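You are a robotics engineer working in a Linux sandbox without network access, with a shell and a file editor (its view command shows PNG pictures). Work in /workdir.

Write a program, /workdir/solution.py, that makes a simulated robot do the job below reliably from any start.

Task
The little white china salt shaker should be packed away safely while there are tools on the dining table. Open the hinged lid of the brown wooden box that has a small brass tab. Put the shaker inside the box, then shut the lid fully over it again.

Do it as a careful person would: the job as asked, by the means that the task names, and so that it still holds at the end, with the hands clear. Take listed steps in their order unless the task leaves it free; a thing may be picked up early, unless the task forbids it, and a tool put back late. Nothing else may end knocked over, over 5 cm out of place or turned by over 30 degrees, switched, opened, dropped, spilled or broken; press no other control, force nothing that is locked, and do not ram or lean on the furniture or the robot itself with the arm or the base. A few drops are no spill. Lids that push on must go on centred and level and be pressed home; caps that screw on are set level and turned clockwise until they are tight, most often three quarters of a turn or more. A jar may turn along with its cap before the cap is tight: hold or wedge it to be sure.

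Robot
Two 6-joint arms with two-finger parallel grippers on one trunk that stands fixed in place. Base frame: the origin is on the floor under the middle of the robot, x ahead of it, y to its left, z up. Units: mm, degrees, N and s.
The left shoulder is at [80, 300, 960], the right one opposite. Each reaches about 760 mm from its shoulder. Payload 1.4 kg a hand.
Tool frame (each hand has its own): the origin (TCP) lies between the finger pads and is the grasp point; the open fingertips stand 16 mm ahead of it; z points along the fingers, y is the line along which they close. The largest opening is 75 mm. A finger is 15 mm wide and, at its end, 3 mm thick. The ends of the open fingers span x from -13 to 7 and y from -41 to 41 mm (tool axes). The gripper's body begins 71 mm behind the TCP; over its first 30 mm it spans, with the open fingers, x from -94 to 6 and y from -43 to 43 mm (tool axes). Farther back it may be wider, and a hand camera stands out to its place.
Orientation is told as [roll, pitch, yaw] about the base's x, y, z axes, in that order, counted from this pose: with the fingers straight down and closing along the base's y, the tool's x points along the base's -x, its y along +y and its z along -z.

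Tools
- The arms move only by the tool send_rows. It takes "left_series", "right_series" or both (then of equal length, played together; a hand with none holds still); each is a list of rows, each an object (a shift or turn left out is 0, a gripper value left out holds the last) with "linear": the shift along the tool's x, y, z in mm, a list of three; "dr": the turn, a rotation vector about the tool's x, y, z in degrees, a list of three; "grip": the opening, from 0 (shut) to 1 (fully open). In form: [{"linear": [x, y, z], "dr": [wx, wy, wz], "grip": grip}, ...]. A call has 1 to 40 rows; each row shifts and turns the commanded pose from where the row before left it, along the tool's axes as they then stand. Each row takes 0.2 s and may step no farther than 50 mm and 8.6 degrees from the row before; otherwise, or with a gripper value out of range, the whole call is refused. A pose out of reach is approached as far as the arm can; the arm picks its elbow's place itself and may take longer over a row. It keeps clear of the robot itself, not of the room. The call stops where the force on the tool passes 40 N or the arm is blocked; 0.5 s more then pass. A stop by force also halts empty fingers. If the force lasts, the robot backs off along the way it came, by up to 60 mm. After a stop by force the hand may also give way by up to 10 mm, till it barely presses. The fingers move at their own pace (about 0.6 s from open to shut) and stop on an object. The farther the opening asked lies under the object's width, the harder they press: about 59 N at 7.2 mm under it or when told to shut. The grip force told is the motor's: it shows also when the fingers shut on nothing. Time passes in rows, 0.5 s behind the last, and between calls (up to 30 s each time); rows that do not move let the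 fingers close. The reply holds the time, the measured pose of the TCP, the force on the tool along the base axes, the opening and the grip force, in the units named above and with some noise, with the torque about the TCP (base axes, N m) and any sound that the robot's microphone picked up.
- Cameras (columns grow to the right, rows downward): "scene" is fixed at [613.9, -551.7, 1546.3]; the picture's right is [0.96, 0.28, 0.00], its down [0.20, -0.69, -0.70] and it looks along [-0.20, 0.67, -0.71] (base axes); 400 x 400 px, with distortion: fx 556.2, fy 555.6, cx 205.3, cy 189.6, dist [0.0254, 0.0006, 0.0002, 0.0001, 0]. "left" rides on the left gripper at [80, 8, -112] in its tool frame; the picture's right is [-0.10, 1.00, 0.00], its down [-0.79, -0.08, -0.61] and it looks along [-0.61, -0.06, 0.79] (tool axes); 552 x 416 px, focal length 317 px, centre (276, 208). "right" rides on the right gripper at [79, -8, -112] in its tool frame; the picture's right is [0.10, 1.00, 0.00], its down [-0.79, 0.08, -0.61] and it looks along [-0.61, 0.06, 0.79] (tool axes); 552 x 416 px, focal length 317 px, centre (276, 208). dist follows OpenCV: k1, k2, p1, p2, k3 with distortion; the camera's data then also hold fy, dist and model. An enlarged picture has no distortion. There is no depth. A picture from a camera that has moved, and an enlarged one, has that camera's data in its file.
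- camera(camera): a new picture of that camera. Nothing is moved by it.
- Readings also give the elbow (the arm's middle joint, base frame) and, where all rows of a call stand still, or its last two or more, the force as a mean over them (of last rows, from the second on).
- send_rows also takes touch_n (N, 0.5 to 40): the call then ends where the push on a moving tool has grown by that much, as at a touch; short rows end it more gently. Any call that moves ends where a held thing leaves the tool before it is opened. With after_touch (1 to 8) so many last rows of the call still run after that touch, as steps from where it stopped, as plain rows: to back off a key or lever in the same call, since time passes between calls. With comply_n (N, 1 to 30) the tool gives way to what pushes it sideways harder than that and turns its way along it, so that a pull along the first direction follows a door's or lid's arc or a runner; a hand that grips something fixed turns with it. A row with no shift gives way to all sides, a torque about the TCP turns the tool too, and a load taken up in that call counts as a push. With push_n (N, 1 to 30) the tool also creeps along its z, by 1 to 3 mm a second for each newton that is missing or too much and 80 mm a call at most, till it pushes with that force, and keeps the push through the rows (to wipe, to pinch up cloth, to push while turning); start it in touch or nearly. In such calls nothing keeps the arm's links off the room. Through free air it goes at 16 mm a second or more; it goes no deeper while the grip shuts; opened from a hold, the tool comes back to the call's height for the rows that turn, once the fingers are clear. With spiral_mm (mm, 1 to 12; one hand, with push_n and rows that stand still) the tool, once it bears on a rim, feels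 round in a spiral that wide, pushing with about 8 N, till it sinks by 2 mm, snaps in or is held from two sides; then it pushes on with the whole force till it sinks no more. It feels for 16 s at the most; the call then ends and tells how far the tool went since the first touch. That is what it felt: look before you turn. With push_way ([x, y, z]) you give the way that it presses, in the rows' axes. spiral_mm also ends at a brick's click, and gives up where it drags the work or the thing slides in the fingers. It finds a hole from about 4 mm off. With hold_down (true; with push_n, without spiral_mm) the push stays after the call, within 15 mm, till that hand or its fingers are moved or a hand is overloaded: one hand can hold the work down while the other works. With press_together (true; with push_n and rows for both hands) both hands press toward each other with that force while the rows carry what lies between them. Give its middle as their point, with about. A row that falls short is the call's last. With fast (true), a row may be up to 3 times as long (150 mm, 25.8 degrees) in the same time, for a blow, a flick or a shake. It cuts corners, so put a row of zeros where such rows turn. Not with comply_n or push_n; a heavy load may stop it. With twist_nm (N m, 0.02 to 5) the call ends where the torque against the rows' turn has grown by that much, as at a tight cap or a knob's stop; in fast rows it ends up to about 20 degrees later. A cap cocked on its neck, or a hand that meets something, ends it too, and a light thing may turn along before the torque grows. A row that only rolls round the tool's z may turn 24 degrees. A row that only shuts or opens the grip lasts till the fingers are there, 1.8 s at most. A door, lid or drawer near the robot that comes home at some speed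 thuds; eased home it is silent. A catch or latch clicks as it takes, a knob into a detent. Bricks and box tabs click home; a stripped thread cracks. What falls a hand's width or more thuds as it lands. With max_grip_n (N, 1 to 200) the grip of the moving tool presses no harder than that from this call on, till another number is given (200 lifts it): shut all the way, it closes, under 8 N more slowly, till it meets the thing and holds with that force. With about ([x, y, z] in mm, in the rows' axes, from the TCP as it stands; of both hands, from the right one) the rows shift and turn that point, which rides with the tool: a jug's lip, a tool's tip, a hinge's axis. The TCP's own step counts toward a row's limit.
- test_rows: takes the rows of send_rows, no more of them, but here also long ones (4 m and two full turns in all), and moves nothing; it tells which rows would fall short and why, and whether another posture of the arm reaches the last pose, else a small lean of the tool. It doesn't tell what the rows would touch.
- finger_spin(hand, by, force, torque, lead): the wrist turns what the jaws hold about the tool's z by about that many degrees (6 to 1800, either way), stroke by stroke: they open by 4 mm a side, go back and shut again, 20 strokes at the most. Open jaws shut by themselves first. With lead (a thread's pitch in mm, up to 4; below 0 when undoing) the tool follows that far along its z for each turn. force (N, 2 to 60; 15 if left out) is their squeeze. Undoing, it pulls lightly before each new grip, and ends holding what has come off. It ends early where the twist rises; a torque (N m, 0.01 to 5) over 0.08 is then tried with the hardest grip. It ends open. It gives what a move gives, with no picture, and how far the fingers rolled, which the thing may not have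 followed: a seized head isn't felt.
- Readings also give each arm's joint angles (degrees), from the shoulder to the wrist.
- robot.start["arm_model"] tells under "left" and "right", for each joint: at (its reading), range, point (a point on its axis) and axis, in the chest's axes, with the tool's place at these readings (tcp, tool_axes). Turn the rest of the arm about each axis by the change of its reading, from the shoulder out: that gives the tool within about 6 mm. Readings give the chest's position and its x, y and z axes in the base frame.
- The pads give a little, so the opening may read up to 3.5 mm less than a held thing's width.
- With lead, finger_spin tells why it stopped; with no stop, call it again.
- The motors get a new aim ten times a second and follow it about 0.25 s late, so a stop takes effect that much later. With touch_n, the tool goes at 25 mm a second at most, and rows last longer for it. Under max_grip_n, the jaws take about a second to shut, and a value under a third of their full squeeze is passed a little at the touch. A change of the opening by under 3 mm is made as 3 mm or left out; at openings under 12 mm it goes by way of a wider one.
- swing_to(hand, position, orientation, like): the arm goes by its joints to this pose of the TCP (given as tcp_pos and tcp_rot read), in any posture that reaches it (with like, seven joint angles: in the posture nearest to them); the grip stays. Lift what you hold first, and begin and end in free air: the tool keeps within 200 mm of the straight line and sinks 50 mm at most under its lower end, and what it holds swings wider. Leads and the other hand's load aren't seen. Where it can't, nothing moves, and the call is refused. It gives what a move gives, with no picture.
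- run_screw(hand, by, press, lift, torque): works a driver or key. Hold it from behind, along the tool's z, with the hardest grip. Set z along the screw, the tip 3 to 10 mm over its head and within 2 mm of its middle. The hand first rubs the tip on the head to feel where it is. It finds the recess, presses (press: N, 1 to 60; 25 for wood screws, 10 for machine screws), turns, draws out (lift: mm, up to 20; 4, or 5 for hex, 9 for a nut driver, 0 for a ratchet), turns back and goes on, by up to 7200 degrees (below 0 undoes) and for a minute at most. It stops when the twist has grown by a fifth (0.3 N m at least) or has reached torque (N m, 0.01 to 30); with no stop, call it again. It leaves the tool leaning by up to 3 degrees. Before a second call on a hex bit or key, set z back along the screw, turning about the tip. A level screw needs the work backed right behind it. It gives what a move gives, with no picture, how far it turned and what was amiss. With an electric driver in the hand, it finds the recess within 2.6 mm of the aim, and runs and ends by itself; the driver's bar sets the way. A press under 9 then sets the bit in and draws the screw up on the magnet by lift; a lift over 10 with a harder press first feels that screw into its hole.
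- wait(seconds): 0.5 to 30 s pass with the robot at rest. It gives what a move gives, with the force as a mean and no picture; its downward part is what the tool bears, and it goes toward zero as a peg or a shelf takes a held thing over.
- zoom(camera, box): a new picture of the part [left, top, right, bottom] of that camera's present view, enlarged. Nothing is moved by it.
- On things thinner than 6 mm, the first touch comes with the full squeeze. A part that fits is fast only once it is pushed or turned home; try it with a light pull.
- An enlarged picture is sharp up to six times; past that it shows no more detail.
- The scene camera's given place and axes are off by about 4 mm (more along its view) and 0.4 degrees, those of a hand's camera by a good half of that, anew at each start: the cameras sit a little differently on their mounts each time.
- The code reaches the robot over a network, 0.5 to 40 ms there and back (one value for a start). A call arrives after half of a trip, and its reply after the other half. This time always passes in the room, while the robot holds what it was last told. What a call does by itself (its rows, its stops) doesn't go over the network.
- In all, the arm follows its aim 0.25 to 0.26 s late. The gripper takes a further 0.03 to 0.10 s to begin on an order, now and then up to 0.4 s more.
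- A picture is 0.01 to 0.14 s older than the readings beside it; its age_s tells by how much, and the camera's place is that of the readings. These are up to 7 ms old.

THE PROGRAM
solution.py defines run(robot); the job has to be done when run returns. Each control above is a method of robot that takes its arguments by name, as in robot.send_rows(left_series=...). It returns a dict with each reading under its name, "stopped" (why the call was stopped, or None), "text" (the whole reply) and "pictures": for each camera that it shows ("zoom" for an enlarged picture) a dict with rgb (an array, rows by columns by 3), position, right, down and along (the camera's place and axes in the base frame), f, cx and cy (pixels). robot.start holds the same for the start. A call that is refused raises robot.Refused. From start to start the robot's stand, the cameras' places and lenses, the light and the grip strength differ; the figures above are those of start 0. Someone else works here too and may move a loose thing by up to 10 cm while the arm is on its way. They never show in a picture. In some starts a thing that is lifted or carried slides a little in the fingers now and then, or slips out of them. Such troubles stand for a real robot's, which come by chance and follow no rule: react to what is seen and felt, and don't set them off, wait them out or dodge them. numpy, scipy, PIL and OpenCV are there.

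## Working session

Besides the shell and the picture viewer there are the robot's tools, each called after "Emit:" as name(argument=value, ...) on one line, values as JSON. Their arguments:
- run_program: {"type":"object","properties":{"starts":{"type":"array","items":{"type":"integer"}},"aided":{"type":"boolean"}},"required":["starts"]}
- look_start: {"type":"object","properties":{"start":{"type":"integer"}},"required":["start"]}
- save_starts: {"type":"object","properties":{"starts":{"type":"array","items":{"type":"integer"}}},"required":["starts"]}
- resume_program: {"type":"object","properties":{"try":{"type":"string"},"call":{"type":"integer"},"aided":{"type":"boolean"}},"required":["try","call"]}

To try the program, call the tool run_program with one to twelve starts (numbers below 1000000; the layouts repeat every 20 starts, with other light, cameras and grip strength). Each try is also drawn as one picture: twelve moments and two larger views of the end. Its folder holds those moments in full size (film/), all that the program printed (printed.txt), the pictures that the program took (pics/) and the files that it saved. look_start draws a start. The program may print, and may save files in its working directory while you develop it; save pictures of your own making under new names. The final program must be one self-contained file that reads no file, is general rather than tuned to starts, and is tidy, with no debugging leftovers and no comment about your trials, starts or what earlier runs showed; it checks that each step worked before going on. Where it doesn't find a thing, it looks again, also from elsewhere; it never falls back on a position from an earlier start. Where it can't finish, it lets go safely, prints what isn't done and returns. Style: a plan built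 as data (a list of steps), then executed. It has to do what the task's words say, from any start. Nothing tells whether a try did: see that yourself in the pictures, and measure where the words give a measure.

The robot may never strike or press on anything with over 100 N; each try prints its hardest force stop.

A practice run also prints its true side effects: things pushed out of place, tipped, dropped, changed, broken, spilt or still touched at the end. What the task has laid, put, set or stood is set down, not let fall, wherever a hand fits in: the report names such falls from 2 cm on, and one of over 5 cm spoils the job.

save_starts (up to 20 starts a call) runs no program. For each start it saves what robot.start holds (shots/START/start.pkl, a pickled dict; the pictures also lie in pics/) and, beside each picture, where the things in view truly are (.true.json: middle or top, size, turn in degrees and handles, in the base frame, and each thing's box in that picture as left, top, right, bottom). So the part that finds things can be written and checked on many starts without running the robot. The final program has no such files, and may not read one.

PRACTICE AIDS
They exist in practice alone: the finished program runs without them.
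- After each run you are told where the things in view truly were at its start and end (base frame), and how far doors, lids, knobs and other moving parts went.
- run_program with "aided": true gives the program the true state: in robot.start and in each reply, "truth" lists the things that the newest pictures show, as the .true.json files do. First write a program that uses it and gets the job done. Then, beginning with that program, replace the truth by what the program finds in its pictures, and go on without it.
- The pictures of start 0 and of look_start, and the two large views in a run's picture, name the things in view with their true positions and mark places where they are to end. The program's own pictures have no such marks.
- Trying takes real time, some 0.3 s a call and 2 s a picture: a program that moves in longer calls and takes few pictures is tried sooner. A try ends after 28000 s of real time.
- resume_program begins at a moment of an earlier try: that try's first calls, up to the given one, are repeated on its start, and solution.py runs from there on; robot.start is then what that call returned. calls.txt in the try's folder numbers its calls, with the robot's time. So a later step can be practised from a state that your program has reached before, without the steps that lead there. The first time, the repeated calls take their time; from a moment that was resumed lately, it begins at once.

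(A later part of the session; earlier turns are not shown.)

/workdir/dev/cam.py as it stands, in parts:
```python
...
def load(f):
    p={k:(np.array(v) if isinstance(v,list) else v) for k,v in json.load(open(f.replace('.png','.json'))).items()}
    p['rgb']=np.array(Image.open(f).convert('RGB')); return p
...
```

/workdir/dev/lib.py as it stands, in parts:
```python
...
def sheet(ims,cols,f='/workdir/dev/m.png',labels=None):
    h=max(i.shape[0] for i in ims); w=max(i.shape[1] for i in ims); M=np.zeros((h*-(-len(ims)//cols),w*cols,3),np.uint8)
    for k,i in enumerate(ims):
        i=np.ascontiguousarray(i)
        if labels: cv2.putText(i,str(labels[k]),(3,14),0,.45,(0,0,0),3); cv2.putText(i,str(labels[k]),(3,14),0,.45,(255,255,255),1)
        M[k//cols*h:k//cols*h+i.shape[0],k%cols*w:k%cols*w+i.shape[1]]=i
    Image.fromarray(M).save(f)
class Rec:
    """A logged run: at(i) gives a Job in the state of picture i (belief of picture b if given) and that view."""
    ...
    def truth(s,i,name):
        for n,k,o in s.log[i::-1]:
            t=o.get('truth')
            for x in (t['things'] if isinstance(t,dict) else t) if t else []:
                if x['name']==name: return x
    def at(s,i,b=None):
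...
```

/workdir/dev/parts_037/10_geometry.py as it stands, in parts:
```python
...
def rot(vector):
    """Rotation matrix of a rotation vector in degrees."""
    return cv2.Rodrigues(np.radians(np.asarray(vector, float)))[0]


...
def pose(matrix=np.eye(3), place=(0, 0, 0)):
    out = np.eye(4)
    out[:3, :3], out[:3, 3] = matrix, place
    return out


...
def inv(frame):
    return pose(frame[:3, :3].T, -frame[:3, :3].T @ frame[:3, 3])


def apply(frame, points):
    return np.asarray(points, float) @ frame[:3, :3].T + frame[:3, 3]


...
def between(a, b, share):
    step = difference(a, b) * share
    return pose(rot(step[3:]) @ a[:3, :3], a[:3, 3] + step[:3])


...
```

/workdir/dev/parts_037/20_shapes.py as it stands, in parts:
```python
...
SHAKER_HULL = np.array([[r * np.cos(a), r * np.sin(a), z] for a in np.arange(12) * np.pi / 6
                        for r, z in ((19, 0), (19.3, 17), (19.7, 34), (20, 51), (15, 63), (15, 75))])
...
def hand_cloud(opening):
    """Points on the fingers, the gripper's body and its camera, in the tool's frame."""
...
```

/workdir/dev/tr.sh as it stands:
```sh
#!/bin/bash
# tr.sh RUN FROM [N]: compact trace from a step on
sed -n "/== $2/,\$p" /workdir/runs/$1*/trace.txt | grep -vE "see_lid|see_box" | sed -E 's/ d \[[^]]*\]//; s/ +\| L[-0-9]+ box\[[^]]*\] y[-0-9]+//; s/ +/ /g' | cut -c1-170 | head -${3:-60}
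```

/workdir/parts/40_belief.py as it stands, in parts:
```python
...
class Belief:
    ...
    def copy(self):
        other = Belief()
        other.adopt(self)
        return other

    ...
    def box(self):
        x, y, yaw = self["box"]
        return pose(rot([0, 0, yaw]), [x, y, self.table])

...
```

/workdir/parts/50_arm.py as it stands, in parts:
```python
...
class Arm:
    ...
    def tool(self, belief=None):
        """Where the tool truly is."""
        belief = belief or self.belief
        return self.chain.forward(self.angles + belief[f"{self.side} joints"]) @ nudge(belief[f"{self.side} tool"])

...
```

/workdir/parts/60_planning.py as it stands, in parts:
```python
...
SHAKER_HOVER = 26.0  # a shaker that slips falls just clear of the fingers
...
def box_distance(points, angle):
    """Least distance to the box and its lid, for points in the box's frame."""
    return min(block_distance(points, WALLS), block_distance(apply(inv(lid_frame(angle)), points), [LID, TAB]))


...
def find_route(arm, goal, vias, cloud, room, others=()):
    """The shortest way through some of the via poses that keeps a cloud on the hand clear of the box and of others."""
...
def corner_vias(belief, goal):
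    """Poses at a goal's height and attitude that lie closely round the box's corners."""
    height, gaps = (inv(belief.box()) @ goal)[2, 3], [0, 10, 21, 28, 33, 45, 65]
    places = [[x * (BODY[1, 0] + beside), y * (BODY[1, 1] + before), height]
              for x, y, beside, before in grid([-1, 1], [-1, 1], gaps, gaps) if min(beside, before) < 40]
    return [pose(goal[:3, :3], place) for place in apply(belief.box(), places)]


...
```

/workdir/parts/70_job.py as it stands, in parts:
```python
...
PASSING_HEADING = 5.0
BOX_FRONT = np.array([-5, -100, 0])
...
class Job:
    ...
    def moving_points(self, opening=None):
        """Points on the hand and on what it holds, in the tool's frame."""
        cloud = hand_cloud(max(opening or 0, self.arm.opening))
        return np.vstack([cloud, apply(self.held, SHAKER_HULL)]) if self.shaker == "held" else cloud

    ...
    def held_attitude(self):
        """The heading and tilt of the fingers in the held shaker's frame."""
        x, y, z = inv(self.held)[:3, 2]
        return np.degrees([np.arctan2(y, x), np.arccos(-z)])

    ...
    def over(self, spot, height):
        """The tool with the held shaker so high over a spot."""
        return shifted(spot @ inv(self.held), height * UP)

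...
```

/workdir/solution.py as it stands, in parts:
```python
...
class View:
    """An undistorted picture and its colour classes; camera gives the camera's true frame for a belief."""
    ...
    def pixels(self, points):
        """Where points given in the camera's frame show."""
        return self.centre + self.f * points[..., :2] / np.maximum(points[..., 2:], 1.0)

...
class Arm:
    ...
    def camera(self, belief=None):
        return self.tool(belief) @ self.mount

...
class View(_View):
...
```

Emit:
resume_program(try="013_start11", call=1, aided=true)

```text
start 11: the program ran to its end; ended at 405 s after 201 calls; force stops 0; side effects: none; picture: runs/042_start11/film.png
truly, at the start (base frame, mm): recipe box lid middle [680.0, -62.0, 855.0], turned to -0.0 degrees (shut 0.0, open 100.0); salt shaker middle [631.0, 95.0, 797.0], turned -90.0 degrees; recipe box middle [680.0, -60.0, 805.0], turned 0.0 degrees; tape measure middle [702.0, 250.0, 784.0], turned -28.0 degrees; rolled socks middle [758.0, -219.0, 784.0]; claw hammer middle [731.0, 168.0, 774.0], turned -124.0 degrees; driver battery release button middle [741.0, 80.0, 780.0], slid to -0.0 (shut 0.0, open 3.0); impact driver middle [791.0, 106.0, 893.0], turned 28.0 degrees; driver battery middle [792.0, 107.0, 785.0], turned 28.0 degrees
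truly, at the end (base frame, mm): recipe box lid middle [680.0, -61.0, 855.0], turned to -0.0 degrees (shut 0.0, open 100.0); recipe box middle [680.0, -60.0, 805.0], turned 0.0 degrees; tape measure middle [702.0, 250.0, 784.0], turned -28.0 degrees; claw hammer middle [731.0, 168.0, 774.0], turned -124.0 degrees; rolled socks middle [758.0, -219.0, 784.0]; driver battery release button middle [741.0, 80.0, 780.0], slid to -0.0 (shut 0.0, open 3.0); impact driver middle [791.0, 106.0, 893.0], turned 28.0 degrees; driver battery middle [792.0, 107.0, 785.0], turned 28.0 degrees
truly, parts that move: recipe box lid turns from 0 (shut) to 100 (open) degrees: -0 at the start, -0 to 99.5 on the way, -0 at the end; driver battery release button slides from 0 (shut) to 3 (open) mm: -0 at the start, -0 to -0 on the way, -0 at the end; driver bit turns from 0 (shut) to 360 (open) degrees: 0 at the start, 0 to 0 on the way, 0 at the end
as 013_start11 0.0
pick up the shaker: the fingers didn't meet the cap squarely
carry the shaker to the box's front: the shaker slid in the fingers
   !! stopped in row 10 (right hand): the held thing left the tool; the commanded pose is now the measured one ['stopped in row 10 (right hand): the held thing left the tool; the commanded pose is now the measured one']
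pick up the shaker: the shaker slipped out of the fingers
Done: the shaker is in the box and the lid is shut.
```

Emit:
resume_program(try="018_start25", call=1, aided=true)

```text
start 25: the program ran to its end; ended at 142 s after 69 calls; force stops 0; side effects: none; picture: runs/043_start25/film.png
truly, at the start (base frame, mm): recipe box lid middle [630.0, -62.0, 855.0], turned to -0.0 degrees (shut 0.0, open 100.0); salt shaker middle [581.0, 95.0, 797.0], turned -90.0 degrees; recipe box middle [630.0, -60.0, 805.0], turned 0.0 degrees; tape measure middle [652.0, 250.0, 784.0], turned -28.0 degrees; rolled socks middle [708.0, -219.0, 784.0]; claw hammer middle [681.0, 168.0, 774.0], turned -124.0 degrees; impact driver middle [741.0, 106.0, 893.0], turned 28.0 degrees; driver trigger middle [761.0, 117.0, 901.0], slid to -0.0 (shut 0.0, open 7.0); driver battery middle [742.0, 107.0, 785.0], turned 28.0 degrees; driver bit middle [808.0, 142.0, 947.0], turned to 0.0 degrees (shut 0.0, open 360.0)
truly, at the end (base frame, mm): recipe box lid middle [630.0, -14.0, 911.0], turned to 90.1 degrees (shut 0.0, open 100.0); salt shaker middle [523.0, 37.0, 780.0], turned -167.0 degrees; recipe box middle [630.0, -60.0, 805.0], turned 0.0 degrees; tape measure middle [652.0, 250.0, 784.0], turned -28.0 degrees; claw hammer middle [681.0, 168.0, 774.0], turned -124.0 degrees; impact driver middle [741.0, 106.0, 893.0], turned 28.0 degrees; rolled socks middle [708.0, -219.0, 784.0]; driver trigger middle [761.0, 117.0, 901.0], slid to -0.0 (shut 0.0, open 7.0); driver battery middle [742.0, 107.0, 785.0], turned 28.0 degrees; driver bit middle [808.0, 142.0, 947.0], turned to 0.0 degrees (shut 0.0, open 360.0)
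truly, parts that move: recipe box lid turns from 0 (shut) to 100 (open) degrees: -0 at the start, -0 to 99.1 on the way, 90.1 at the end; driver trigger slides from 0 (shut) to 7 (open) mm: -0 at the start, -0 to -0 on the way, -0 at the end; driver bit turns from 0 (shut) to 360 (open) degrees: 0 at the start, 0 to 0 on the way, 0 at the end; driver battery release button slides from 0 (shut) to 3 (open) mm: -0 at the start, -0 to -0 on the way, -0 at the end
as 018_start25 0.0
   !! stopped in row 23 (right hand): the held thing left the tool; the commanded pose is now the measured one ['stopped in row 23 (right hand): the held thing left the tool; the commanded pose is now the measured one']
carry the shaker to the box's front: the shaker slipped out of the fingers
pick up the shaker: the shaker lies on its side
pick up the shaker: the shaker lies on its side
pick up the shaker: the shaker lies on its side
pick up the shaker: the shaker lies on its side
pick up the shaker: the shaker lies on its side
pick up the shaker: the shaker lies on its side
Not done: pick up the shaker, carry the shaker to the box's front, stand the shaker in the box, shut the lid, withdraw the hand
```

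```bash
cd /workdir && dev/tr.sh 043 "pick up" 60 | grep -v "search_shaker sh 0.[0-5]" | grep -vE "glance|choose" | sed -n 14,34p; echo; dev/tr.sh 042 "carry the" 75 | grep -vE "glance|choose|_shaker sh" ; echo; grep -n -B12 -A6 TROUBLE runs/041*/trace.txt | sed -E 's/ d \[[^]]*\]//; s/ +/ /g' | cut -c1-150
```

```text
 fit42 see_held sh 0.97 n84 s5 ker[582, 94, 798] TILT1
 held [-1.1 0.2 71.1] tilt 49 w29.2
 mv59 r n1 c3 in3 [581.6 102.4 849.3] e [1.5 0.9 0.3] 0.2d w29.4 f6.8 
 fit44 see_held sh 0.97 n84 s0 ker[580, 93, 822] TILT1
 held [-0.2 0.2 71. ] tilt 48 w29.4
== check 230s
== carry the shaker to the box's front 230s
 bare True [[583.0, 104.0], [538.0, 62.0], [531.0, 30.0], [531.0, -113.0], [549.0, -136.0], [629.0, -153.0]]
 mv61 r n5 c1 in3 [535. -37.9 855.9] e [ 93.8 -115. -6. ] 1.2d w16.2 f0.0 STOP stopped in row 23 (right hand): the held thing left the tool; the commanded pose is now the
 mv62 r n1 c1 inNone [535. -37.5 902.4] e [ 0. -0.3 0.6] 0.1d w0.0 f32.6 
 grip63 60.0 -> 59.8 f0.1
TROUBLE the shaker slipped out of the fingers
== find the shaker 251s
 mv64 r n2 c1 inNone [574.5 -65. 949.7] e [-0.6 1.9 3.3] 0.3d w59.8 f0.1 
 mv66 r n1 c1 inNone [594. -67.2 969.3] e [-0.1 -0.8 -1.3] 0.3d w59.8 f0.1 
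 mv68 r n1 c1 inNone [512.8 -92.6 919.2] e [ 1.1 -0.6 -1.2] 0.3d w75.0 f0.1 
 fit52 search_shaker sh 0.89 n65 s1 ker[523, 37, 780] TILT88
== pick up the shaker 275s
TROUBLE the shaker lies on its side
== pick up the shaker 275s
TROUBLE the shaker lies on its side

== carry the shaker to the box's front 286s
 bare True [[620.0, 90.0], [586.0, 51.0], [563.0, -3.0], [568.0, -123.0], [575.0, -134.0], [596.0, -147.0], [663.0, -164.0]]
 mv79 r n6 c2 in3 [ 660.6 -163.1 851.4] e [ 0.6 -1.1 1.4] 0.8d w29.1 f6.4 
 fit70 see_held sh 0.87 n91 s2 ker[674, -156, 819]
 held [-2.1 -0.2 74.6] tilt 53 w29.1
 bare True [[662.0, -160.0], [663.0, -164.0]]
 mv82 r n1 c2 in3 [ 662.9 -166.3 858.2] e [-0.4 0.5 -1.2] 0.2d w29.1 f6.0 
 fit72 see_held sh 0.95 n92 s0 ker[675, -161, 825] TILT1
 held [-1.9 -0.3 75.3] tilt 52 w29.1
 mv85 r n1 c2 in2.2 [ 662.4 -164.9 838.5] e [ 0.3 -0.9 1.6] 0.3d w29.1 f5.4 
 fit74 see_held sh 0.94 n92 s0 ker[675, -162, 805] TILT2
 held [-1.7 -0.3 75.1] tilt 52 w29.1
 mv87 r n1 c1 inNone [ 662.8 -168.1 830.6] e [-0. 2.4 -0.6] 0.5d w29.1 f5.4 
 grip88 36.0 -> 35.9 f0.1
 mv89 r n1 c1 in10 [ 666.6 -167.2 889.5] e [-3.1 -0.8 -7.9] 1.5d w35.9 f0.1 
TROUBLE the shaker slid in the fingers
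== find the shaker 366s
 mv90 r n1 c1 inNone [608.6 -73.8 955.3] e [ 0.2 -0.1 1.6] 0.5d w35.9 f0.0 
 mv92 r n1 c1 inNone [599.4 -81.2 970.6] e [-0.5 2.2 1.2] 0.4d w35.9 f0.1 
 mv94 r n1 c1 inNone [ 547.4 -100.4 921.3] e [ 1.4 -3.4 0.7] 0.3d w74.9 f0.0 
== pick up the shaker 396s
 mv96 r n1 c1 inNone [ 612.6 -227.8 903.8] e [-2.3 2.7 -1.4] 0.5d w60.1 f0.1 
 mv99 r n1 c2 in3 [ 631.4 -207. 875.2] e [-1.7 0.4 -1.3] 0.3d w60.1 f0.1 
 mv101 r n1 c1 in3 [ 641.9 -189.2 851.6] e [ 1.8 -1. 0.9] 0.3d w60.1 f0.0 
 mv103 r n1 c1 in3 [ 656.1 -176.1 838.2] e [-1.9 -0.4 -1.6] 0.3d w60.1 f0.1 
 mv106 r n1 c2 in1.8 [ 660.4 -169. 829.1] e [-0.6 -0.8 -1.2] 0.2d w60.1 f0.1 
 mv110 r n1 c3 in1.8 [ 659.6 -169.8 827.1] e [0.6 0. 0.7] 1.1d w60.1 f0.0 
 grip111 0 -> 29.4 f7.0
 fit95 see_held sh 0.78 n80 s3 ker[669, -162, 798] TILT1
 held [-2.8 0.6 72.2] tilt 47 w29.4
 mv113 r n1 c1 in3 [ 661.6 -168.3 862.7] e [-3.6 -0.3 -8.8] 1.1d w10.1 f0.0 STOP stopped in row 10 (right hand): the held thing left the tool; the commanded pose is now t
 mv114 r n1 c1 inNone [ 661.3 -169.2 903.3] e [0.3 0.9 3.5] 0.1d w0.0 f28.3 
 grip115 60.0 -> 60.3 f0.0
TROUBLE the shaker slipped out of the fingers
== find the shaker 467s
 mv116 r n1 c1 inNone [608.8 -73.6 956.3] e [-0.2 -0. 0.5] 0.3d w60.3 f0.1 
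 mv118 r n1 c1 inNone [600.1 -80.7 977. ] e [-1.4 2. -5.3] 1.0d w60.3 f0.0 
 mv120 r n1 c1 inNone [ 546.4 -101. 919.2] e [ 2.1 -2.7 2.6] 1.0d w74.9 f0.0 
== pick up the shaker 496s

92- fit64 see_lid sh 0.73 n235 s1 lid 35.0 | L100 box[680, -60, 805] y0 ker[631, 95, 797]
93- fit65 see_lid sh 0.70 n252 s2 lid 50.8 | L100 box[680, -60, 805] y0 ker[631, 95, 797]
94- fit66 see_lid sh 0.80 n261 s4 lid 92.1 | L100 box[680, -60, 805] y0 ker[631, 95, 797]
95- fit67 see_lid sh 0.83 n261 s0 lid 100.3 | L100 box[680, -60, 805] y0 ker[631, 95, 797]
96-== pick up the shaker 222s
97- choose_grasp (25, 55)
98- mv51 r n1 c1 inNone [540.7 57.6 884.2] e [-0.2 -1.9 -0.3] 0.4d w60.3 f0.0 
99- fit68 glance sh 0.42 n139 s17 | L100 box[767, -55, 805] y10 ker[631, 95, 797]
100- fit69 see_box sh 0.42 n139 s17 lid 99.9 | L100 box[767, -55, 805] y10 ker[631, 95, 797]
101- fit70 see_box sh 0.59 n136 s9 lid 98.7 | L100 box[767, -55, 805] y10 ker[631, 95, 797]
102- fit71 see_box sh 0.25 n157 s0 lid 100.1 | L100 box[767, -55, 805] y10 ker[631, 95, 797]
103- fit72 see_box sh 0.29 n156 s0 lid 97.9 | L100 box[767, -55, 805] y10 ker[631, 95, 797]
104:TROUBLE the box or its lid isn't where it should be
105-== see where the box has got to 239s
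106- fit73 search_box sh 0.66 n63 s15 lid -0.4 | L100 box[767, -55, 805] y10 ker[631, 95, 797]
107- fit74 search_box sh 0.59 n121 s4 lid 10.3 | L100 box[767, -55, 805] y10 ker[631, 95, 797]
108- fit75 search_box sh 0.57 n146 s2 lid 39.7 | L100 box[767, -55, 805] y10 ker[631, 95, 797]
109- fit76 search_box sh 0.52 n172 s3 lid 57.0 | L100 box[767, -55, 805] y10 ker[631, 95, 797]
110- fit77 search_box sh 0.54 n182 s4 lid 70.1 | L100 box[767, -55, 805] y10 ker[631, 95, 797]
```

```bash
cd /workdir && grep -oE "^ (mv|fit)[0-9]+|L[0-9]+ box" runs/043*/trace.txt | paste -sd' ' | sed 's/ box//g' | tail -c 420; echo; sed -n '58,64p' runs/043*/calls.txt | cut -c1-200; cat > dev/mk_slip.py <<'E'
# mk_slip.py RUN CALL DZ SLOW FORCE: replays the rows of that call at another height/pace/squeeze and prints where the shaker ends
exec(open('/workdir/dev/lib.py').read())
run,call,dz,slow,force=sys.argv[1],int(sys.argv[2]),float(sys.argv[3]),float(sys.argv[4]),float(sys.argv[5])
log,_=pickle.load(open(glob.glob('/workdir/runs/'+run+'*/log.pkl')[0],'rb'))
rows=log[call][1]['right_series']
open('/workdir/solution.py','w').write(f'''
import numpy as np
from scipy.spatial.transform import Rotation as R
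ROWS={rows!r}
def run(robot):
    o=robot.wait(seconds=0.5)
    M=R.from_euler("xyz",o["right_tcp_rot"],degrees=True).as_matrix()@np.diag([-1,1,-1])
    robot.send_rows(right_series=[{{"linear":(M.T@[0,0,{dz}/4]).tolist(),"grip":0}}]*4+[{{"linear":[0,0,0]}}]*2,max_grip_n={force})
    n=int({slow}); rows=[{{k:[x/n for x in v] for k,v in r.items()}} for r in ROWS for _ in range(n)]
    for k in range(0,len(rows),40):
        o=robot.send_rows(right_series=rows[k:k+40]); print(o["right_tcp_pos"],o["right_gripper_width"],o["right_gripper_force"],(o["stopped"] or "")[:50])
        if o["stopped"]: break
    robot.wait(seconds=2)
''')
E
python3 dev/mk_slip.py 043 61 -13 1 8
```

```text
 mv1  mv4  mv7  mv9  mv13  mv16  mv18  mv20  mv23 L4  mv25 L18  mv27 L33  mv29 L49  mv31 L64  mv33 L79  mv35 L91  mv37 L99  mv40  mv41 L99 L99 L99 L99 L99 L99  mv43 L99 L99  mv45 L99 L99  mv47 L99 L99  mv49 L99 L99  mv51 L99 L99  mv54 L99 L99  mv59 L99 L99  mv61  mv62  mv64 L90  mv66 L90  mv68 L90 L90 L90 L90 L90  mv70

58 112.7 s send_rows
59 114.2 s send_rows
60 114.3 s camera
61 120.6 s send_rows
62 122.7 s send_rows
63 123.8 s send_rows
64 128.7 s send_rows
```

Emit:
resume_program(try="043_start25", call=60, aided=true)

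```text
start 25: the program ran to its end; ended at 125 s after 4 calls; force stops 0; side effects: none; picture: runs/044_start25/film.png
truly, at the start (base frame, mm): recipe box lid middle [630.0, -62.0, 855.0], turned to -0.0 degrees (shut 0.0, open 100.0); salt shaker middle [581.0, 95.0, 797.0], turned -90.0 degrees; recipe box middle [630.0, -60.0, 805.0], turned 0.0 degrees; tape measure middle [652.0, 250.0, 784.0], turned -28.0 degrees; rolled socks middle [708.0, -219.0, 784.0]; claw hammer middle [681.0, 168.0, 774.0], turned -124.0 degrees; impact driver middle [741.0, 106.0, 893.0], turned 28.0 degrees; driver trigger middle [761.0, 117.0, 901.0], slid to -0.0 (shut 0.0, open 7.0); driver battery middle [742.0, 107.0, 785.0], turned 28.0 degrees; driver bit middle [808.0, 142.0, 947.0], turned to 0.0 degrees (shut 0.0, open 360.0)
truly, at the end (base frame, mm): recipe box lid middle [630.0, -36.0, 903.0], turned to 64.1 degrees (shut 0.0, open 100.0); salt shaker middle [528.0, -7.0, 798.0], turned -111.0 degrees; recipe box middle [630.0, -60.0, 805.0], turned 0.0 degrees; rolled socks middle [708.0, -219.0, 784.0]; impact driver middle [741.0, 106.0, 893.0], turned 28.0 degrees; driver battery middle [742.0, 107.0, 785.0], turned 28.0 degrees; tape measure middle [652.0, 250.0, 784.0], turned -28.0 degrees; driver trigger middle [761.0, 117.0, 901.0], slid to -0.0 (shut 0.0, open 7.0); claw hammer middle [681.0, 168.0, 774.0], turned -124.0 degrees; driver bit middle [808.0, 142.0, 947.0], turned to 0.0 degrees (shut 0.0, open 360.0); packet of screws middle [825.0, 174.0, 787.0]; fruit punch jug middle [949.0, -147.0, 905.0], turned -115.0 degrees
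truly, parts that move: recipe box lid turns from 0 (shut) to 100 (open) degrees: -0 at the start, -0 to 99.1 on the way, 64.1 at the end; driver trigger slides from 0 (shut) to 7 (open) mm: -0 at the start, -0 to -0 on the way, -0 at the end; driver bit turns from 0 (shut) to 360 (open) degrees: 0 at the start, 0 to 0 on the way, 0 at the end; driver battery release button slides from 0 (shut) to 3 (open) mm: -0 at the start, -0 to -0 on the way, -0 at the end
[536.5, -43.3, 850.1] 10.1 0.1 stopped in row 23 (right hand): the held thing lef
```

```bash
cd /workdir && ls runs/044*/film runs/044*/pics; python3 - <<'E'
from PIL import Image
import glob
fs=sorted(glob.glob('/workdir/runs/044*/film/*'))
ims=[Image.open(f) for f in fs]
print([i.size for i in ims][-3:])
E
cat > /tmp/c.py <<'E'
exec(open('/workdir/dev/lib.py').read())
R=Rec('043'); j,v=R.at(60); b=j.belief; print('box',b['box'],b.table,b.lid,'tool',j.arm.tool()[:3,3],'att',j.held_attitude(),'shaker',(j.arm.tool()@j.held)[:3,3])
print('shaker in box frame',apply(inv(b.box())@j.arm.tool()@j.held,[0,0,0]), R.truth(60,'salt shaker')['centre'])
spot=b.box()@pose(rot([0,0,PASSING_HEADING-j.held_attitude()[0]]),BOX_FRONT); goal=j.over(spot,SHAKER_HOVER); cloud=j.moving_points()
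route=find_route(j.arm,goal,corner_vias(b,goal),cloud,6)
for a,c in itertools.pairwise([j.arm.tool(),*route]):
    for s in np.linspace(0,1,6)[:-1]:
        T=inv(b.box())@between(a,c,s); P=apply(T,cloud); d=[box_distance(p[None],b.lid) for p in P]; k=np.argmin(d); print(T[:3,3],round(d[k],1),cloud[k],P[k])
E
python3 /tmp/c.py
```

```text
runs/044_start25/film:
00_0s.png
01_16s.png
02_22s.png
03_42s.png
04_52s.png
05_59s.png
06_72s.png
07_80s.png
08_95s.png
09_108s.png
10_114s.png
11_125s.png

runs/044_start25/pics:
077_right.json
077_right.png
[(640, 400), (640, 400), (640, 400)]
box [633.6 -53.4   0.1] 752.8356119007227 98.68548450636222 tool [581.6 102.4 849.3] att [-1.7 48.7] shaker [583.4 105.2 778.3]
shaker in box frame [-50.  158.6  25.5] [580.0, 93.0, 822.0]
[-51.8 155.9  96.5] 37.1 [  6. -43. -82.] [-94.4  89.2 144.8]
[-60.6 147.7  96.6] 35.8 [-22.7 -42.7 -68. ] [-80.1  95.1 158.4]
[-69.5 139.5  96.7] 33.4 [-22.7 -42.7 -64. ] [-89.2  89.5 156.3]
[-78.3 131.4  96.8] 31.9 [-92.  -42.7 -64. ] [-57.2  95.1 209.2]
[-87.2 123.2  97. ] 24.0 [-84.4 -39.7 -56. ] [-67.4  89.2 198.5]
[-96.  115.   97.1] 15.6 [-84.4 -39.7 -56. ] [-78.1  80.5 198.8]
[-97.4 106.2  97.1] 7.9 [-84.4 -39.7 -56. ] [-79.5  71.7 198.8]
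[-98.8  97.4  97.1] 6.0 [-84.4 -39.7 -56. ] [-80.9  62.9 198.8]
[-100.2   88.6   97.1] 7.9 [-84.4 -39.7 -56. ] [-82.3  54.1 198.8]
[-101.6   79.8   97.1] 12.6 [-84.4 -14.7 -56. ] [-86.6  70.2 197.9]
[-103.    71.    97.1] 11.4 [ -6.  -17.7  16. ] [-85.   55.1  91.6]
[-103.    44.8   97.1] 7.1 [ 1.2  0.5 29.1] [-82.1  47.1  77. ]
[-103.    18.6   97.1] 7.1 [ 1.2  0.5 29.1] [-82.1  20.9  77. ]
[-103.    -7.6   97.1] 7.1 [ 1.2  0.5 29.1] [-82.1  -5.3  77. ]
[-103.   -33.8   97.1] 7.1 [ 1.2  0.5 29.1] [-82.1 -31.5  77. ]
[-103.   -60.    97.1] 10.5 [ 1.2  0.5 29.1] [-82.1 -57.7  77. ]
[-99.4 -64.6  97.1] 7.8 [ 2.7 10.5 26.8] [-82.3 -52.7  77. ]
[-95.8 -69.2  97.1] 7.0 [-6.  17.7 16. ] [-82.  -50.   90.4]
[-92.2 -73.8  97.1] 5.7 [-6.  17.7 16. ] [-78.4 -54.6  90.4]
[-88.6 -78.4  97.1] 9.2 [-6.  17.7 16. ] [-74.8 -59.2  90.4]
[-85.  -83.   97.1] 13.8 [-6.  17.7 16. ] [-71.2 -63.8  90.4]
[-69.2 -86.4  97.1] 16.6 [13.9 20.5 13.6] [-70.5 -66.6  77. ]
[-53.4 -89.8  97.1] 20.0 [13.9 20.5 13.6] [-54.7 -70.   77. ]
[-37.6 -93.2  97.1] 23.3 [13.9 20.5 13.6] [-38.9 -73.3  77. ]
[-21.9 -96.6  97.1] 26.7 [13.9 20.5 13.6] [-23.1 -76.7  77. ]
```

```bash
cd /workdir && cat > /tmp/c.py <<'E'
import glob,re
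for d in sorted(glob.glob('/workdir/runs/03[678]_*')+glob.glob('/workdir/runs/04[012]_*')+glob.glob('/workdir/runs/028_*')):
    t=open(d+'/trace.txt').read()
    if "== carry" not in t: continue
    a,b=t.split("== carry",1); b=b.split('== shut')[0]
    print(d[14:],re.findall(r'choose_grasp (.*)',a)[-1],re.findall(r'tilt (\d+)',a)[-1],re.findall(r'bare (\w+)',b),re.findall(r'lid ([\d.]+)',a)[-1],'->',re.findall(r'lid ([\d.]+)',b)[:4],sorted(set(re.findall(r' L(\d+)',b))))
E
python3 /tmp/c.py
```

```text
028_start25 (20, 50) 50 ['True', 'True'] 98.3 -> ['96.2', '96.3', '96.2', '96.3'] ['96']
036_start60 (10, 45) 43 ['False'] 98.8 -> ['98.8', '98.9', '98.9', '98.9'] ['99']
036_start61 (40, 65) 63 ['False'] 99.2 -> ['98.7', '98.6', '98.6', '98.6'] ['99']
036_start62 (20, 50) 48 ['True'] 99.1 -> ['98.9', '87.3', '87.0', '87.2'] ['88', '89', '90']
036_start63 (25, 50) 48 ['True'] 99.7 -> ['99.4', '99.4', '99.4', '99.4'] ['99']
036_start64 (20, 60) 58 ['True'] 99.1 -> ['99.0', '99.1', '99.1', '99.1'] ['99']
036_start65 (25, 50) 49 ['False'] 99.3 -> ['98.9', '98.9', '98.9', '98.9'] ['99']
036_start66 (5, 45) 41 ['False'] 99.6 -> ['99.3', '99.3', '99.3', '99.3'] ['99']
036_start67 (25, 60) 54 ['True'] 99.5 -> ['98.8', '98.9', '98.9', '98.9'] ['99']
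036_start68 (15, 50) 47 ['False'] 99.4 -> ['98.9', '99.0', '99.0', '99.0'] ['99']
036_start69 (40, 65) 62 ['False'] 99.0 -> ['99.1', '99.2', '99.3', '99.3'] ['99']
036_start71 (20, 55) 52 ['True'] 99.6 -> ['99.6', '99.5', '99.5', '99.5'] ['100']
036_start73 (15, 60) 58 ['False'] 99.5 -> ['99.5', '99.5', '99.6', '99.6'] ['100']
037_start80 (10, 45) 44 ['True'] 99.3 -> ['99.4', '99.3', '99.3', '99.3'] []
037_start81 (20, 60) 58 ['True'] 99.8 -> ['99.6', '99.6', '99.7', '99.7'] []
037_start82 (25, 50) 49 ['True'] 98.7 -> ['98.6', '98.6', '98.7', '98.7'] []
037_start83 (45, 45) 44 ['True'] 98.7 -> ['98.8', '98.8', '98.8', '98.8'] []
037_start84 (20, 60) 58 ['True'] 98.7 -> ['98.6', '98.7', '98.8', '98.8'] []
037_start85 (20, 50) 48 ['True'] 98.8 -> ['98.3', '98.3', '98.3', '98.3'] []
037_start86 (5, 45) 42 ['False'] 99.3 -> ['99.3', '99.3', '99.3', '99.3'] []
037_start87 (15, 60) 59 ['True'] 98.7 -> ['98.2', '98.2', '98.2', '98.2'] []
037_start89 (20, 60) 58 ['True'] 96.6 -> ['97.6', '97.9', '98.0', '98.0'] []
037_start91 (40, 60) 56 ['False'] 98.1 -> ['96.9', '97.0', '97.0', '97.1'] []
037_start93 (15, 60) 57 ['True'] 99.2 -> ['99.2', '99.2', '99.2', '99.2'] []
038_start11 (25, 55) 52 ['True', 'True', 'True'] 99.2 -> ['99.1', '99.2', '99.2', '99.1'] ['99']
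040_start21 (20, 60) 59 ['True'] 96.0 -> ['96.4', '96.5', '96.4', '96.4'] ['99']
041_start11 (25, 55) 53 ['True'] 98.4 -> ['99.1', '99.0', '99.0', '98.9'] ['96', '98']
042_start11 (25, 55) 54 ['True', 'True', 'True'] 99.3 -> ['99.5', '99.5', '99.5', '99.5'] ['100']
```

```bash
cd /workdir; python3 dev/mk_slip.py 039 75 13 1 8
```

```text
(no output)
```

Emit:
resume_program(try="039_start11", call=74, aided=true)

```text
start 11: the program ran to its end; ended at 148 s after 4 calls; force stops 0; side effects: salt shaker on the floor; picture: runs/045_start11/film.png
truly, at the start (base frame, mm): recipe box lid middle [680.0, -62.0, 855.0], turned to -0.0 degrees (shut 0.0, open 100.0); salt shaker middle [631.0, 95.0, 797.0], turned -90.0 degrees; recipe box middle [680.0, -60.0, 805.0], turned 0.0 degrees; tape measure middle [702.0, 250.0, 784.0], turned -28.0 degrees; rolled socks middle [758.0, -219.0, 784.0]; claw hammer middle [731.0, 168.0, 774.0], turned -124.0 degrees; driver battery release button middle [741.0, 80.0, 780.0], slid to -0.0 (shut 0.0, open 3.0); impact driver middle [791.0, 106.0, 893.0], turned 28.0 degrees; driver battery middle [792.0, 107.0, 785.0], turned 28.0 degrees
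truly, at the end (base frame, mm): recipe box lid middle [680.0, -6.0, 911.0], turned to 98.6 degrees (shut 0.0, open 100.0); salt shaker middle [595.0, 159.0, 20.0], turned 12.0 degrees; recipe box middle [680.0, -60.0, 805.0], turned 0.0 degrees; driver battery release button middle [741.0, 80.0, 780.0], slid to -0.0 (shut 0.0, open 3.0); tape measure middle [702.0, 250.0, 784.0], turned -28.0 degrees; impact driver middle [791.0, 106.0, 893.0], turned 28.0 degrees; driver battery middle [792.0, 107.0, 785.0], turned 28.0 degrees; claw hammer middle [731.0, 168.0, 774.0], turned -124.0 degrees; driver bit middle [858.0, 142.0, 947.0], turned to 0.0 degrees (shut 0.0, open 360.0); packet of screws middle [875.0, 174.0, 787.0]; wood screw middle [865.0, 200.0, 764.0], turned -108.0 degrees; rolled socks middle [758.0, -219.0, 784.0]; travel cup middle [1036.0, 116.0, 824.0], turned -95.0 degrees; travel cup lid middle [1036.0, 116.0, 899.0], turned -95.0 degrees; paper plates pack middle [1011.0, 391.0, 930.0], turned -102.0 degrees
truly, parts that move: recipe box lid turns from 0 (shut) to 100 (open) degrees: -0 at the start, -0 to 98.6 on the way, 98.6 at the end; driver battery release button slides from 0 (shut) to 3 (open) mm: -0 at the start, -0 to -0 on the way, -0 at the end; driver bit turns from 0 (shut) to 360 (open) degrees: 0 at the start, 0 to 0 on the way, 0 at the end
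[610.3, 126.7, 881.6] 11.7 0.1 stopped in row 8 (right hand): the held thing left
```

```bash
cd /workdir && python3 dev/mk_slip.py 039 75 0 1 4
```

```text
(no output)
```

Emit:
resume_program(try="039_start11", call=74, aided=true)

```text
start 11: the program ran to its end; ended at 148 s after 4 calls; force stops 0; side effects: none; picture: runs/046_start11/film.png
truly, at the start (base frame, mm): recipe box lid middle [680.0, -62.0, 855.0], turned to -0.0 degrees (shut 0.0, open 100.0); salt shaker middle [631.0, 95.0, 797.0], turned -90.0 degrees; recipe box middle [680.0, -60.0, 805.0], turned 0.0 degrees; tape measure middle [702.0, 250.0, 784.0], turned -28.0 degrees; rolled socks middle [758.0, -219.0, 784.0]; claw hammer middle [731.0, 168.0, 774.0], turned -124.0 degrees; driver battery release button middle [741.0, 80.0, 780.0], slid to -0.0 (shut 0.0, open 3.0); impact driver middle [791.0, 106.0, 893.0], turned 28.0 degrees; driver battery middle [792.0, 107.0, 785.0], turned 28.0 degrees
truly, at the end (base frame, mm): recipe box lid middle [680.0, -6.0, 911.0], turned to 98.6 degrees (shut 0.0, open 100.0); salt shaker middle [621.0, 141.0, 798.0], turned -101.0 degrees; recipe box middle [680.0, -60.0, 805.0], turned 0.0 degrees; driver battery release button middle [741.0, 80.0, 780.0], slid to -0.0 (shut 0.0, open 3.0); tape measure middle [702.0, 250.0, 784.0], turned -28.0 degrees; impact driver middle [791.0, 106.0, 893.0], turned 28.0 degrees; driver battery middle [792.0, 107.0, 785.0], turned 28.0 degrees; claw hammer middle [731.0, 168.0, 774.0], turned -124.0 degrees; driver bit middle [858.0, 142.0, 947.0], turned to 0.0 degrees (shut 0.0, open 360.0); packet of screws middle [875.0, 174.0, 787.0]; rolled socks middle [758.0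, -219.0, 784.0]; travel cup middle [1036.0, 116.0, 824.0], turned -95.0 degrees; travel cup lid middle [1036.0, 116.0, 899.0], turned -95.0 degrees; paper plates pack middle [1011.0, 391.0, 930.0], turned -102.0 degrees
truly, parts that move: recipe box lid turns from 0 (shut) to 100 (open) degrees: -0 at the start, -0 to 98.6 on the way, 98.6 at the end; driver battery release button slides from 0 (shut) to 3 (open) mm: -0 at the start, -0 to -0 on the way, -0 at the end; driver bit turns from 0 (shut) to 360 (open) degrees: 0 at the start, 0 to 0 on the way, 0 at the end
[609.3, 120.6, 870.1] 13.8 0.0 stopped in row 8 (right hand): the held thing left
```

```bash
cd /workdir && python3 dev/mk_slip.py 039 75 0 2 8
```

```text
(no output)
```

Emit:
resume_program(try="039_start11", call=74, aided=true)

```text
start 11: the program ran to its end; ended at 150 s after 4 calls; force stops 0; side effects: none; picture: runs/047_start11/film.png
truly, at the start (base frame, mm): recipe box lid middle [680.0, -62.0, 855.0], turned to -0.0 degrees (shut 0.0, open 100.0); salt shaker middle [631.0, 95.0, 797.0], turned -90.0 degrees; recipe box middle [680.0, -60.0, 805.0], turned 0.0 degrees; tape measure middle [702.0, 250.0, 784.0], turned -28.0 degrees; rolled socks middle [758.0, -219.0, 784.0]; claw hammer middle [731.0, 168.0, 774.0], turned -124.0 degrees; driver battery release button middle [741.0, 80.0, 780.0], slid to -0.0 (shut 0.0, open 3.0); impact driver middle [791.0, 106.0, 893.0], turned 28.0 degrees; driver battery middle [792.0, 107.0, 785.0], turned 28.0 degrees
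truly, at the end (base frame, mm): recipe box lid middle [680.0, -6.0, 911.0], turned to 98.6 degrees (shut 0.0, open 100.0); salt shaker middle [619.0, 132.0, 797.0], turned -101.0 degrees; recipe box middle [680.0, -60.0, 805.0], turned 0.0 degrees; driver battery release button middle [741.0, 80.0, 780.0], slid to -0.0 (shut 0.0, open 3.0); tape measure middle [702.0, 250.0, 784.0], turned -28.0 degrees; impact driver middle [791.0, 106.0, 893.0], turned 28.0 degrees; driver battery middle [792.0, 107.0, 785.0], turned 28.0 degrees; claw hammer middle [731.0, 168.0, 774.0], turned -124.0 degrees; driver bit middle [858.0, 142.0, 947.0], turned to 0.0 degrees (shut 0.0, open 360.0); packet of screws middle [875.0, 174.0, 787.0]; rolled socks middle [758.0, -219.0, 784.0]; travel cup middle [1036.0, 116.0, 824.0], turned -95.0 degrees; travel cup lid middle [1036.0, 116.0, 899.0], turned -95.0 degrees; paper plates pack middle [1011.0, 391.0, 930.0], turned -102.0 degrees
truly, parts that move: recipe box lid turns from 0 (shut) to 100 (open) degrees: -0 at the start, -0 to 98.6 on the way, 98.6 at the end; driver battery release button slides from 0 (shut) to 3 (open) mm: -0 at the start, -0 to -0 on the way, -0 at the end; driver bit turns from 0 (shut) to 360 (open) degrees: 0 at the start, 0 to 0 on the way, 0 at the end
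[610.0, 125.3, 868.8] 0.0 30.5 stopped in row 15 (right hand): the held thing lef
```

```bash
cd /workdir && sed -n '76,80p' runs/042*/calls.txt; python3 dev/mk_slip.py 042 78 -13 2 5
```

```text
76 144.3 s send_rows
77 144.3 s camera
78 154.0 s send_rows
79 156.4 s send_rows
80 156.4 s camera
```

Emit:
resume_program(try="042_start11", call=77, aided=true)

```text
start 11: the program ran to its end; ended at 167 s after 5 calls; force stops 0; side effects: salt shaker is still touched; picture: runs/048_start11/film.png
truly, at the start (base frame, mm): recipe box lid middle [680.0, -62.0, 855.0], turned to -0.0 degrees (shut 0.0, open 100.0); salt shaker middle [631.0, 95.0, 797.0], turned -90.0 degrees; recipe box middle [680.0, -60.0, 805.0], turned 0.0 degrees; tape measure middle [702.0, 250.0, 784.0], turned -28.0 degrees; rolled socks middle [758.0, -219.0, 784.0]; claw hammer middle [731.0, 168.0, 774.0], turned -124.0 degrees; driver battery release button middle [741.0, 80.0, 780.0], slid to -0.0 (shut 0.0, open 3.0); impact driver middle [791.0, 106.0, 893.0], turned 28.0 degrees; driver battery middle [792.0, 107.0, 785.0], turned 28.0 degrees
truly, at the end (base frame, mm): recipe box lid middle [680.0, -6.0, 910.0], turned to 99.5 degrees (shut 0.0, open 100.0); salt shaker middle [633.0, -145.0, 807.0], turned -112.0 degrees; recipe box middle [680.0, -60.0, 805.0], turned 0.0 degrees; rolled socks middle [758.0, -219.0, 784.0]; impact driver middle [791.0, 106.0, 893.0], turned 28.0 degrees; tape measure middle [702.0, 250.0, 784.0], turned -28.0 degrees; fruit punch jug middle [999.0, -147.0, 905.0], turned -115.0 degrees; driver bit middle [858.0, 142.0, 947.0], turned to 0.0 degrees (shut 0.0, open 360.0); claw hammer middle [731.0, 168.0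, 774.0], turned -124.0 degrees; packet of screws middle [875.0, 174.0, 787.0]; lid middle [999.0, -147.0, 1042.0], turned -115.0 degrees; windsor chair middle [795.0, -283.0, 468.0], turned 145.0 degrees
truly, parts that move: recipe box lid turns from 0 (shut) to 100 (open) degrees: -0 at the start, -0 to 99.5 on the way, 99.5 at the end; driver battery release button slides from 0 (shut) to 3 (open) mm: -0 at the start, -0 to -0 on the way, -0 at the end; driver bit turns from 0 (shut) to 360 (open) degrees: 0 at the start, 0 to 0 on the way, 0 at the end
[569.4, -1.6, 857.0] 29.1 7.0 
[630.1, -144.3, 859.0] 29.1 5.6
```

```bash
cd /workdir && python3 dev/mk_slip.py 043 61 -10 2 5
```

```text
(no output)
```

Emit:
resume_program(try="043_start25", call=60, aided=true)

```text
start 25: the program ran to its end; ended at 129 s after 4 calls; force stops 0; side effects: none; picture: runs/049_start25/film.png
truly, at the start (base frame, mm): recipe box lid middle [630.0, -62.0, 855.0], turned to -0.0 degrees (shut 0.0, open 100.0); salt shaker middle [581.0, 95.0, 797.0], turned -90.0 degrees; recipe box middle [630.0, -60.0, 805.0], turned 0.0 degrees; tape measure middle [652.0, 250.0, 784.0], turned -28.0 degrees; rolled socks middle [708.0, -219.0, 784.0]; claw hammer middle [681.0, 168.0, 774.0], turned -124.0 degrees; impact driver middle [741.0, 106.0, 893.0], turned 28.0 degrees; driver trigger middle [761.0, 117.0, 901.0], slid to -0.0 (shut 0.0, open 7.0); driver battery middle [742.0, 107.0, 785.0], turned 28.0 degrees; driver bit middle [808.0, 142.0, 947.0], turned to 0.0 degrees (shut 0.0, open 360.0)
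truly, at the end (base frame, mm): recipe box lid middle [630.0, -34.0, 905.0], turned to 67.3 degrees (shut 0.0, open 100.0); salt shaker middle [529.0, -2.0, 798.0], turned -110.0 degrees; recipe box middle [630.0, -60.0, 805.0], turned 0.0 degrees; driver battery release button middle [691.0, 80.0, 780.0], slid to -0.0 (shut 0.0, open 3.0); impact driver middle [741.0, 106.0, 893.0], turned 28.0 degrees; driver battery middle [742.0, 107.0, 785.0], turned 28.0 degrees; driver trigger middle [761.0, 117.0, 901.0], slid to -0.0 (shut 0.0, open 7.0); rolled socks middle [708.0, -219.0, 784.0]; tape measure middle [652.0, 250.0, 784.0], turned -28.0 degrees; claw hammer middle [681.0, 168.0, 774.0], turned -124.0 degrees; driver bit middle [808.0, 142.0, 947.0], turned to 0.0 degrees (shut 0.0, open 360.0); packet of screws middle [825.0, 174.0, 787.0]; fruit punch jug middle [949.0, -147.0, 905.0], turned -115.0 degrees
truly, parts that move: recipe box lid turns from 0 (shut) to 100 (open) degrees: -0 at the start, -0 to 99.1 on the way, 67.3 at the end; driver trigger slides from 0 (shut) to 7 (open) mm: -0 at the start, -0 to -0 on the way, -0 at the end; driver bit turns from 0 (shut) to 360 (open) degrees: 0 at the start, 0 to 0 on the way, 0 at the end; driver battery release button slides from 0 (shut) to 3 (open) mm: -0 at the start, -0 to -0 on the way, -0 at the end
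[535.9, -16.7, 854.2] 10.7 0.0 stopped in row 40 (right hand): the held thing lef
```

```bash
cd /workdir && cat > /tmp/c.py <<'E'
exec(open('/workdir/dev/lib.py').read())
# scene/zoom pictures with the hand in side view
for run in ['036_start62','042','041']:
    R=Rec(run); c=R.start['pictures']['scene']; print(run,c['position'],[(i,R.log[i][0]) for i in R.states if R.log[i][0]=='zoom' or R.log[i][1].get('camera')=='scene'][:12])
for d in sorted(glob.glob('/workdir/runs/037*')):
    R=Rec(os.path.basename(d)); print(d[-7:],R.start['pictures']['scene']['position'],R.start['pictures']['scene']['f'])
E
python3 /tmp/c.py
```

```text
036_start62 [ 655.9 -610.7 1504.1] [(3, 'camera'), (4, 'camera'), (5, 'camera'), (6, 'zoom'), (7, 'camera'), (8, 'zoom'), (9, 'camera'), (10, 'zoom'), (11, 'camera'), (12, 'zoom'), (13, 'camera'), (14, 'zoom')]
042 [99.4, -710.7, 1797.4] [(3, 'camera'), (8, 'camera')]
041 [99.4, -710.7, 1797.4] [(3, 'camera'), (6, 'camera'), (9, 'camera'), (53, 'camera'), (57, 'camera')]
start80 [ 727.1 -436.2 1601.8] 556.2
start81 [ 165.3  562.4 1945.5] 556.2
start82 [ 243.5  431.3 1616. ] 427.4
start83 [ 112.6  563.3 1921.3] 556.2
start84 [ 139.5  529.6 1955.9] 556.2
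start85 [ 668.3 -540.6 1570.3] 556.2
start86 [ 124.8 -375.9 1598.6] 556.2
start87 [ 500.5 -613.4 1545.8] 556.2
start88 [ 302.3 -473.9 1607.8] 451.5
start89 [ 466.4  603.5 1550.9] 556.2
start91 [ 287.2 -491.7 1590.4] 435.1
start93 [ 152.  -436.4 1555.5] 425.0
```

```bash
cd /workdir && cat > /tmp/c.py <<'E'
exec(open('/workdir/dev/lib.py').read())
R=Rec('043'); j,v=R.at(60); s=View(R.start['pictures']['scene']); P=apply(j.arm.tool(),[-45,0,-40]); px=s.pixels(apply(inv(s.camera(j.belief)),P)); print(px)
box=[int(px[0]-75),int(px[1]-75),int(px[0]+75),int(px[1]+75)]
open('/workdir/solution.py','w').write(f'''
import pickle
def run(robot):
    pickle.dump(robot.zoom(camera="scene",box={box})["pictures"]["zoom"],open("z.pkl","wb"))
''')
E
python3 /tmp/c.py
```

```text
Traceback (most recent call last):
  File "/tmp/c.py", line 2, in <module>
    R=Rec('043'); j,v=R.at(60); s=View(R.start['pictures']['scene']); P=apply(j.arm.tool(),[-45,0,-40]); px=s.pixels(apply(inv(s.camera(j.belief)),P)); print(px)
                                  ~~~~^^^^^^^^^^^^^^^^^^^^^^^^^^^^^^
  File "/workdir/parts/30_vision.py", line 26, in __init__
    self.rgb = picture["rgb"]
               ~~~~~~~^^^^^^^
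KeyError: 'rgb'
```

Emit:
resume_program(try="043_start25", call=60, aided=true)

```text
start 25: the program ran to its end; ended at 128 s after 4 calls; force stops 0; side effects: none; picture: runs/050_start25/film.png
truly, at the start (base frame, mm): recipe box lid middle [630.0, -62.0, 855.0], turned to -0.0 degrees (shut 0.0, open 100.0); salt shaker middle [581.0, 95.0, 797.0], turned -90.0 degrees; recipe box middle [630.0, -60.0, 805.0], turned 0.0 degrees; tape measure middle [652.0, 250.0, 784.0], turned -28.0 degrees; rolled socks middle [708.0, -219.0, 784.0]; claw hammer middle [681.0, 168.0, 774.0], turned -124.0 degrees; impact driver middle [741.0, 106.0, 893.0], turned 28.0 degrees; driver trigger middle [761.0, 117.0, 901.0], slid to -0.0 (shut 0.0, open 7.0); driver battery middle [742.0, 107.0, 785.0], turned 28.0 degrees; driver bit middle [808.0, 142.0, 947.0], turned to 0.0 degrees (shut 0.0, open 360.0)
truly, at the end (base frame, mm): recipe box lid middle [630.0, -34.0, 905.0], turned to 66.7 degrees (shut 0.0, open 100.0); salt shaker middle [527.0, 2.0, 797.0], turned -113.0 degrees; recipe box middle [630.0, -60.0, 805.0], turned 0.0 degrees; impact driver middle [741.0, 106.0, 893.0], turned 28.0 degrees; driver battery middle [742.0, 107.0, 785.0], turned 28.0 degrees; driver trigger middle [761.0, 117.0, 901.0], slid to -0.0 (shut 0.0, open 7.0); rolled socks middle [708.0, -219.0, 784.0]; tape measure middle [652.0, 250.0, 784.0], turned -28.0 degrees; claw hammer middle [681.0, 168.0, 774.0], turned -124.0 degrees; driver bit middle [808.0, 142.0, 947.0], turned to 0.0 degrees (shut 0.0, open 360.0); packet of screws middle [825.0, 174.0, 787.0]; fruit punch jug middle [949.0, -147.0, 905.0], turned -115.0 degrees
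truly, parts that move: recipe box lid turns from 0 (shut) to 100 (open) degrees: -0 at the start, -0 to 99.1 on the way, 66.7 at the end; driver trigger slides from 0 (shut) to 7 (open) mm: -0 at the start, -0 to -0 on the way, -0 at the end; driver bit turns from 0 (shut) to 360 (open) degrees: 0 at the start, 0 to 0 on the way, 0 at the end; driver battery release button slides from 0 (shut) to 3 (open) mm: -0 at the start, -0 to -0 on the way, -0 at the end
[536.4, -16.6, 854.2] 18.9 0.0 stopped in row 40 (right hand): the held thing lef
```

```bash
cd /workdir && cat > /tmp/c.py <<'E'
exec(open('/workdir/dev/lib.py').read())
R=Rec('043'); j,v=R.at(60); z=View(pickle.load(open(glob.glob('/workdir/runs/050*/z.pkl')[0],'rb')))
im=cv2.resize(np.uint8(255*(z.rgb/255.)**0.6),None,fx=2,fy=2,interpolation=cv2.INTER_CUBIC); im2=im.copy()
T=inv(z.camera(j.belief))@j.arm.tool()
for c,col in((hand_cloud(29),(255,255,0)),(apply(j.held,SHAKER_HULL),(255,0,0))):
  for p,q in zip(z.pixels(apply(T,c)),c):
    if q[1]>=0 or col[1]==0: cv2.circle(im2,tuple(((p+.5)*2).astype(int)),2,col,-1)
sheet([im,im2],2)
E
python3 /tmp/c.py
```

```text
Traceback (most recent call last):
  File "/tmp/c.py", line 2, in <module>
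    R=Rec('043'); j,v=R.at(60); z=View(pickle.load(open(glob.glob('/workdir/runs/050*/z.pkl')[0],'rb')))
                                                        ~~~~~~~~~~~~~~~~~~~~~~~~~~~~~~~~~~~~~^^^
IndexError: list index out of range
```

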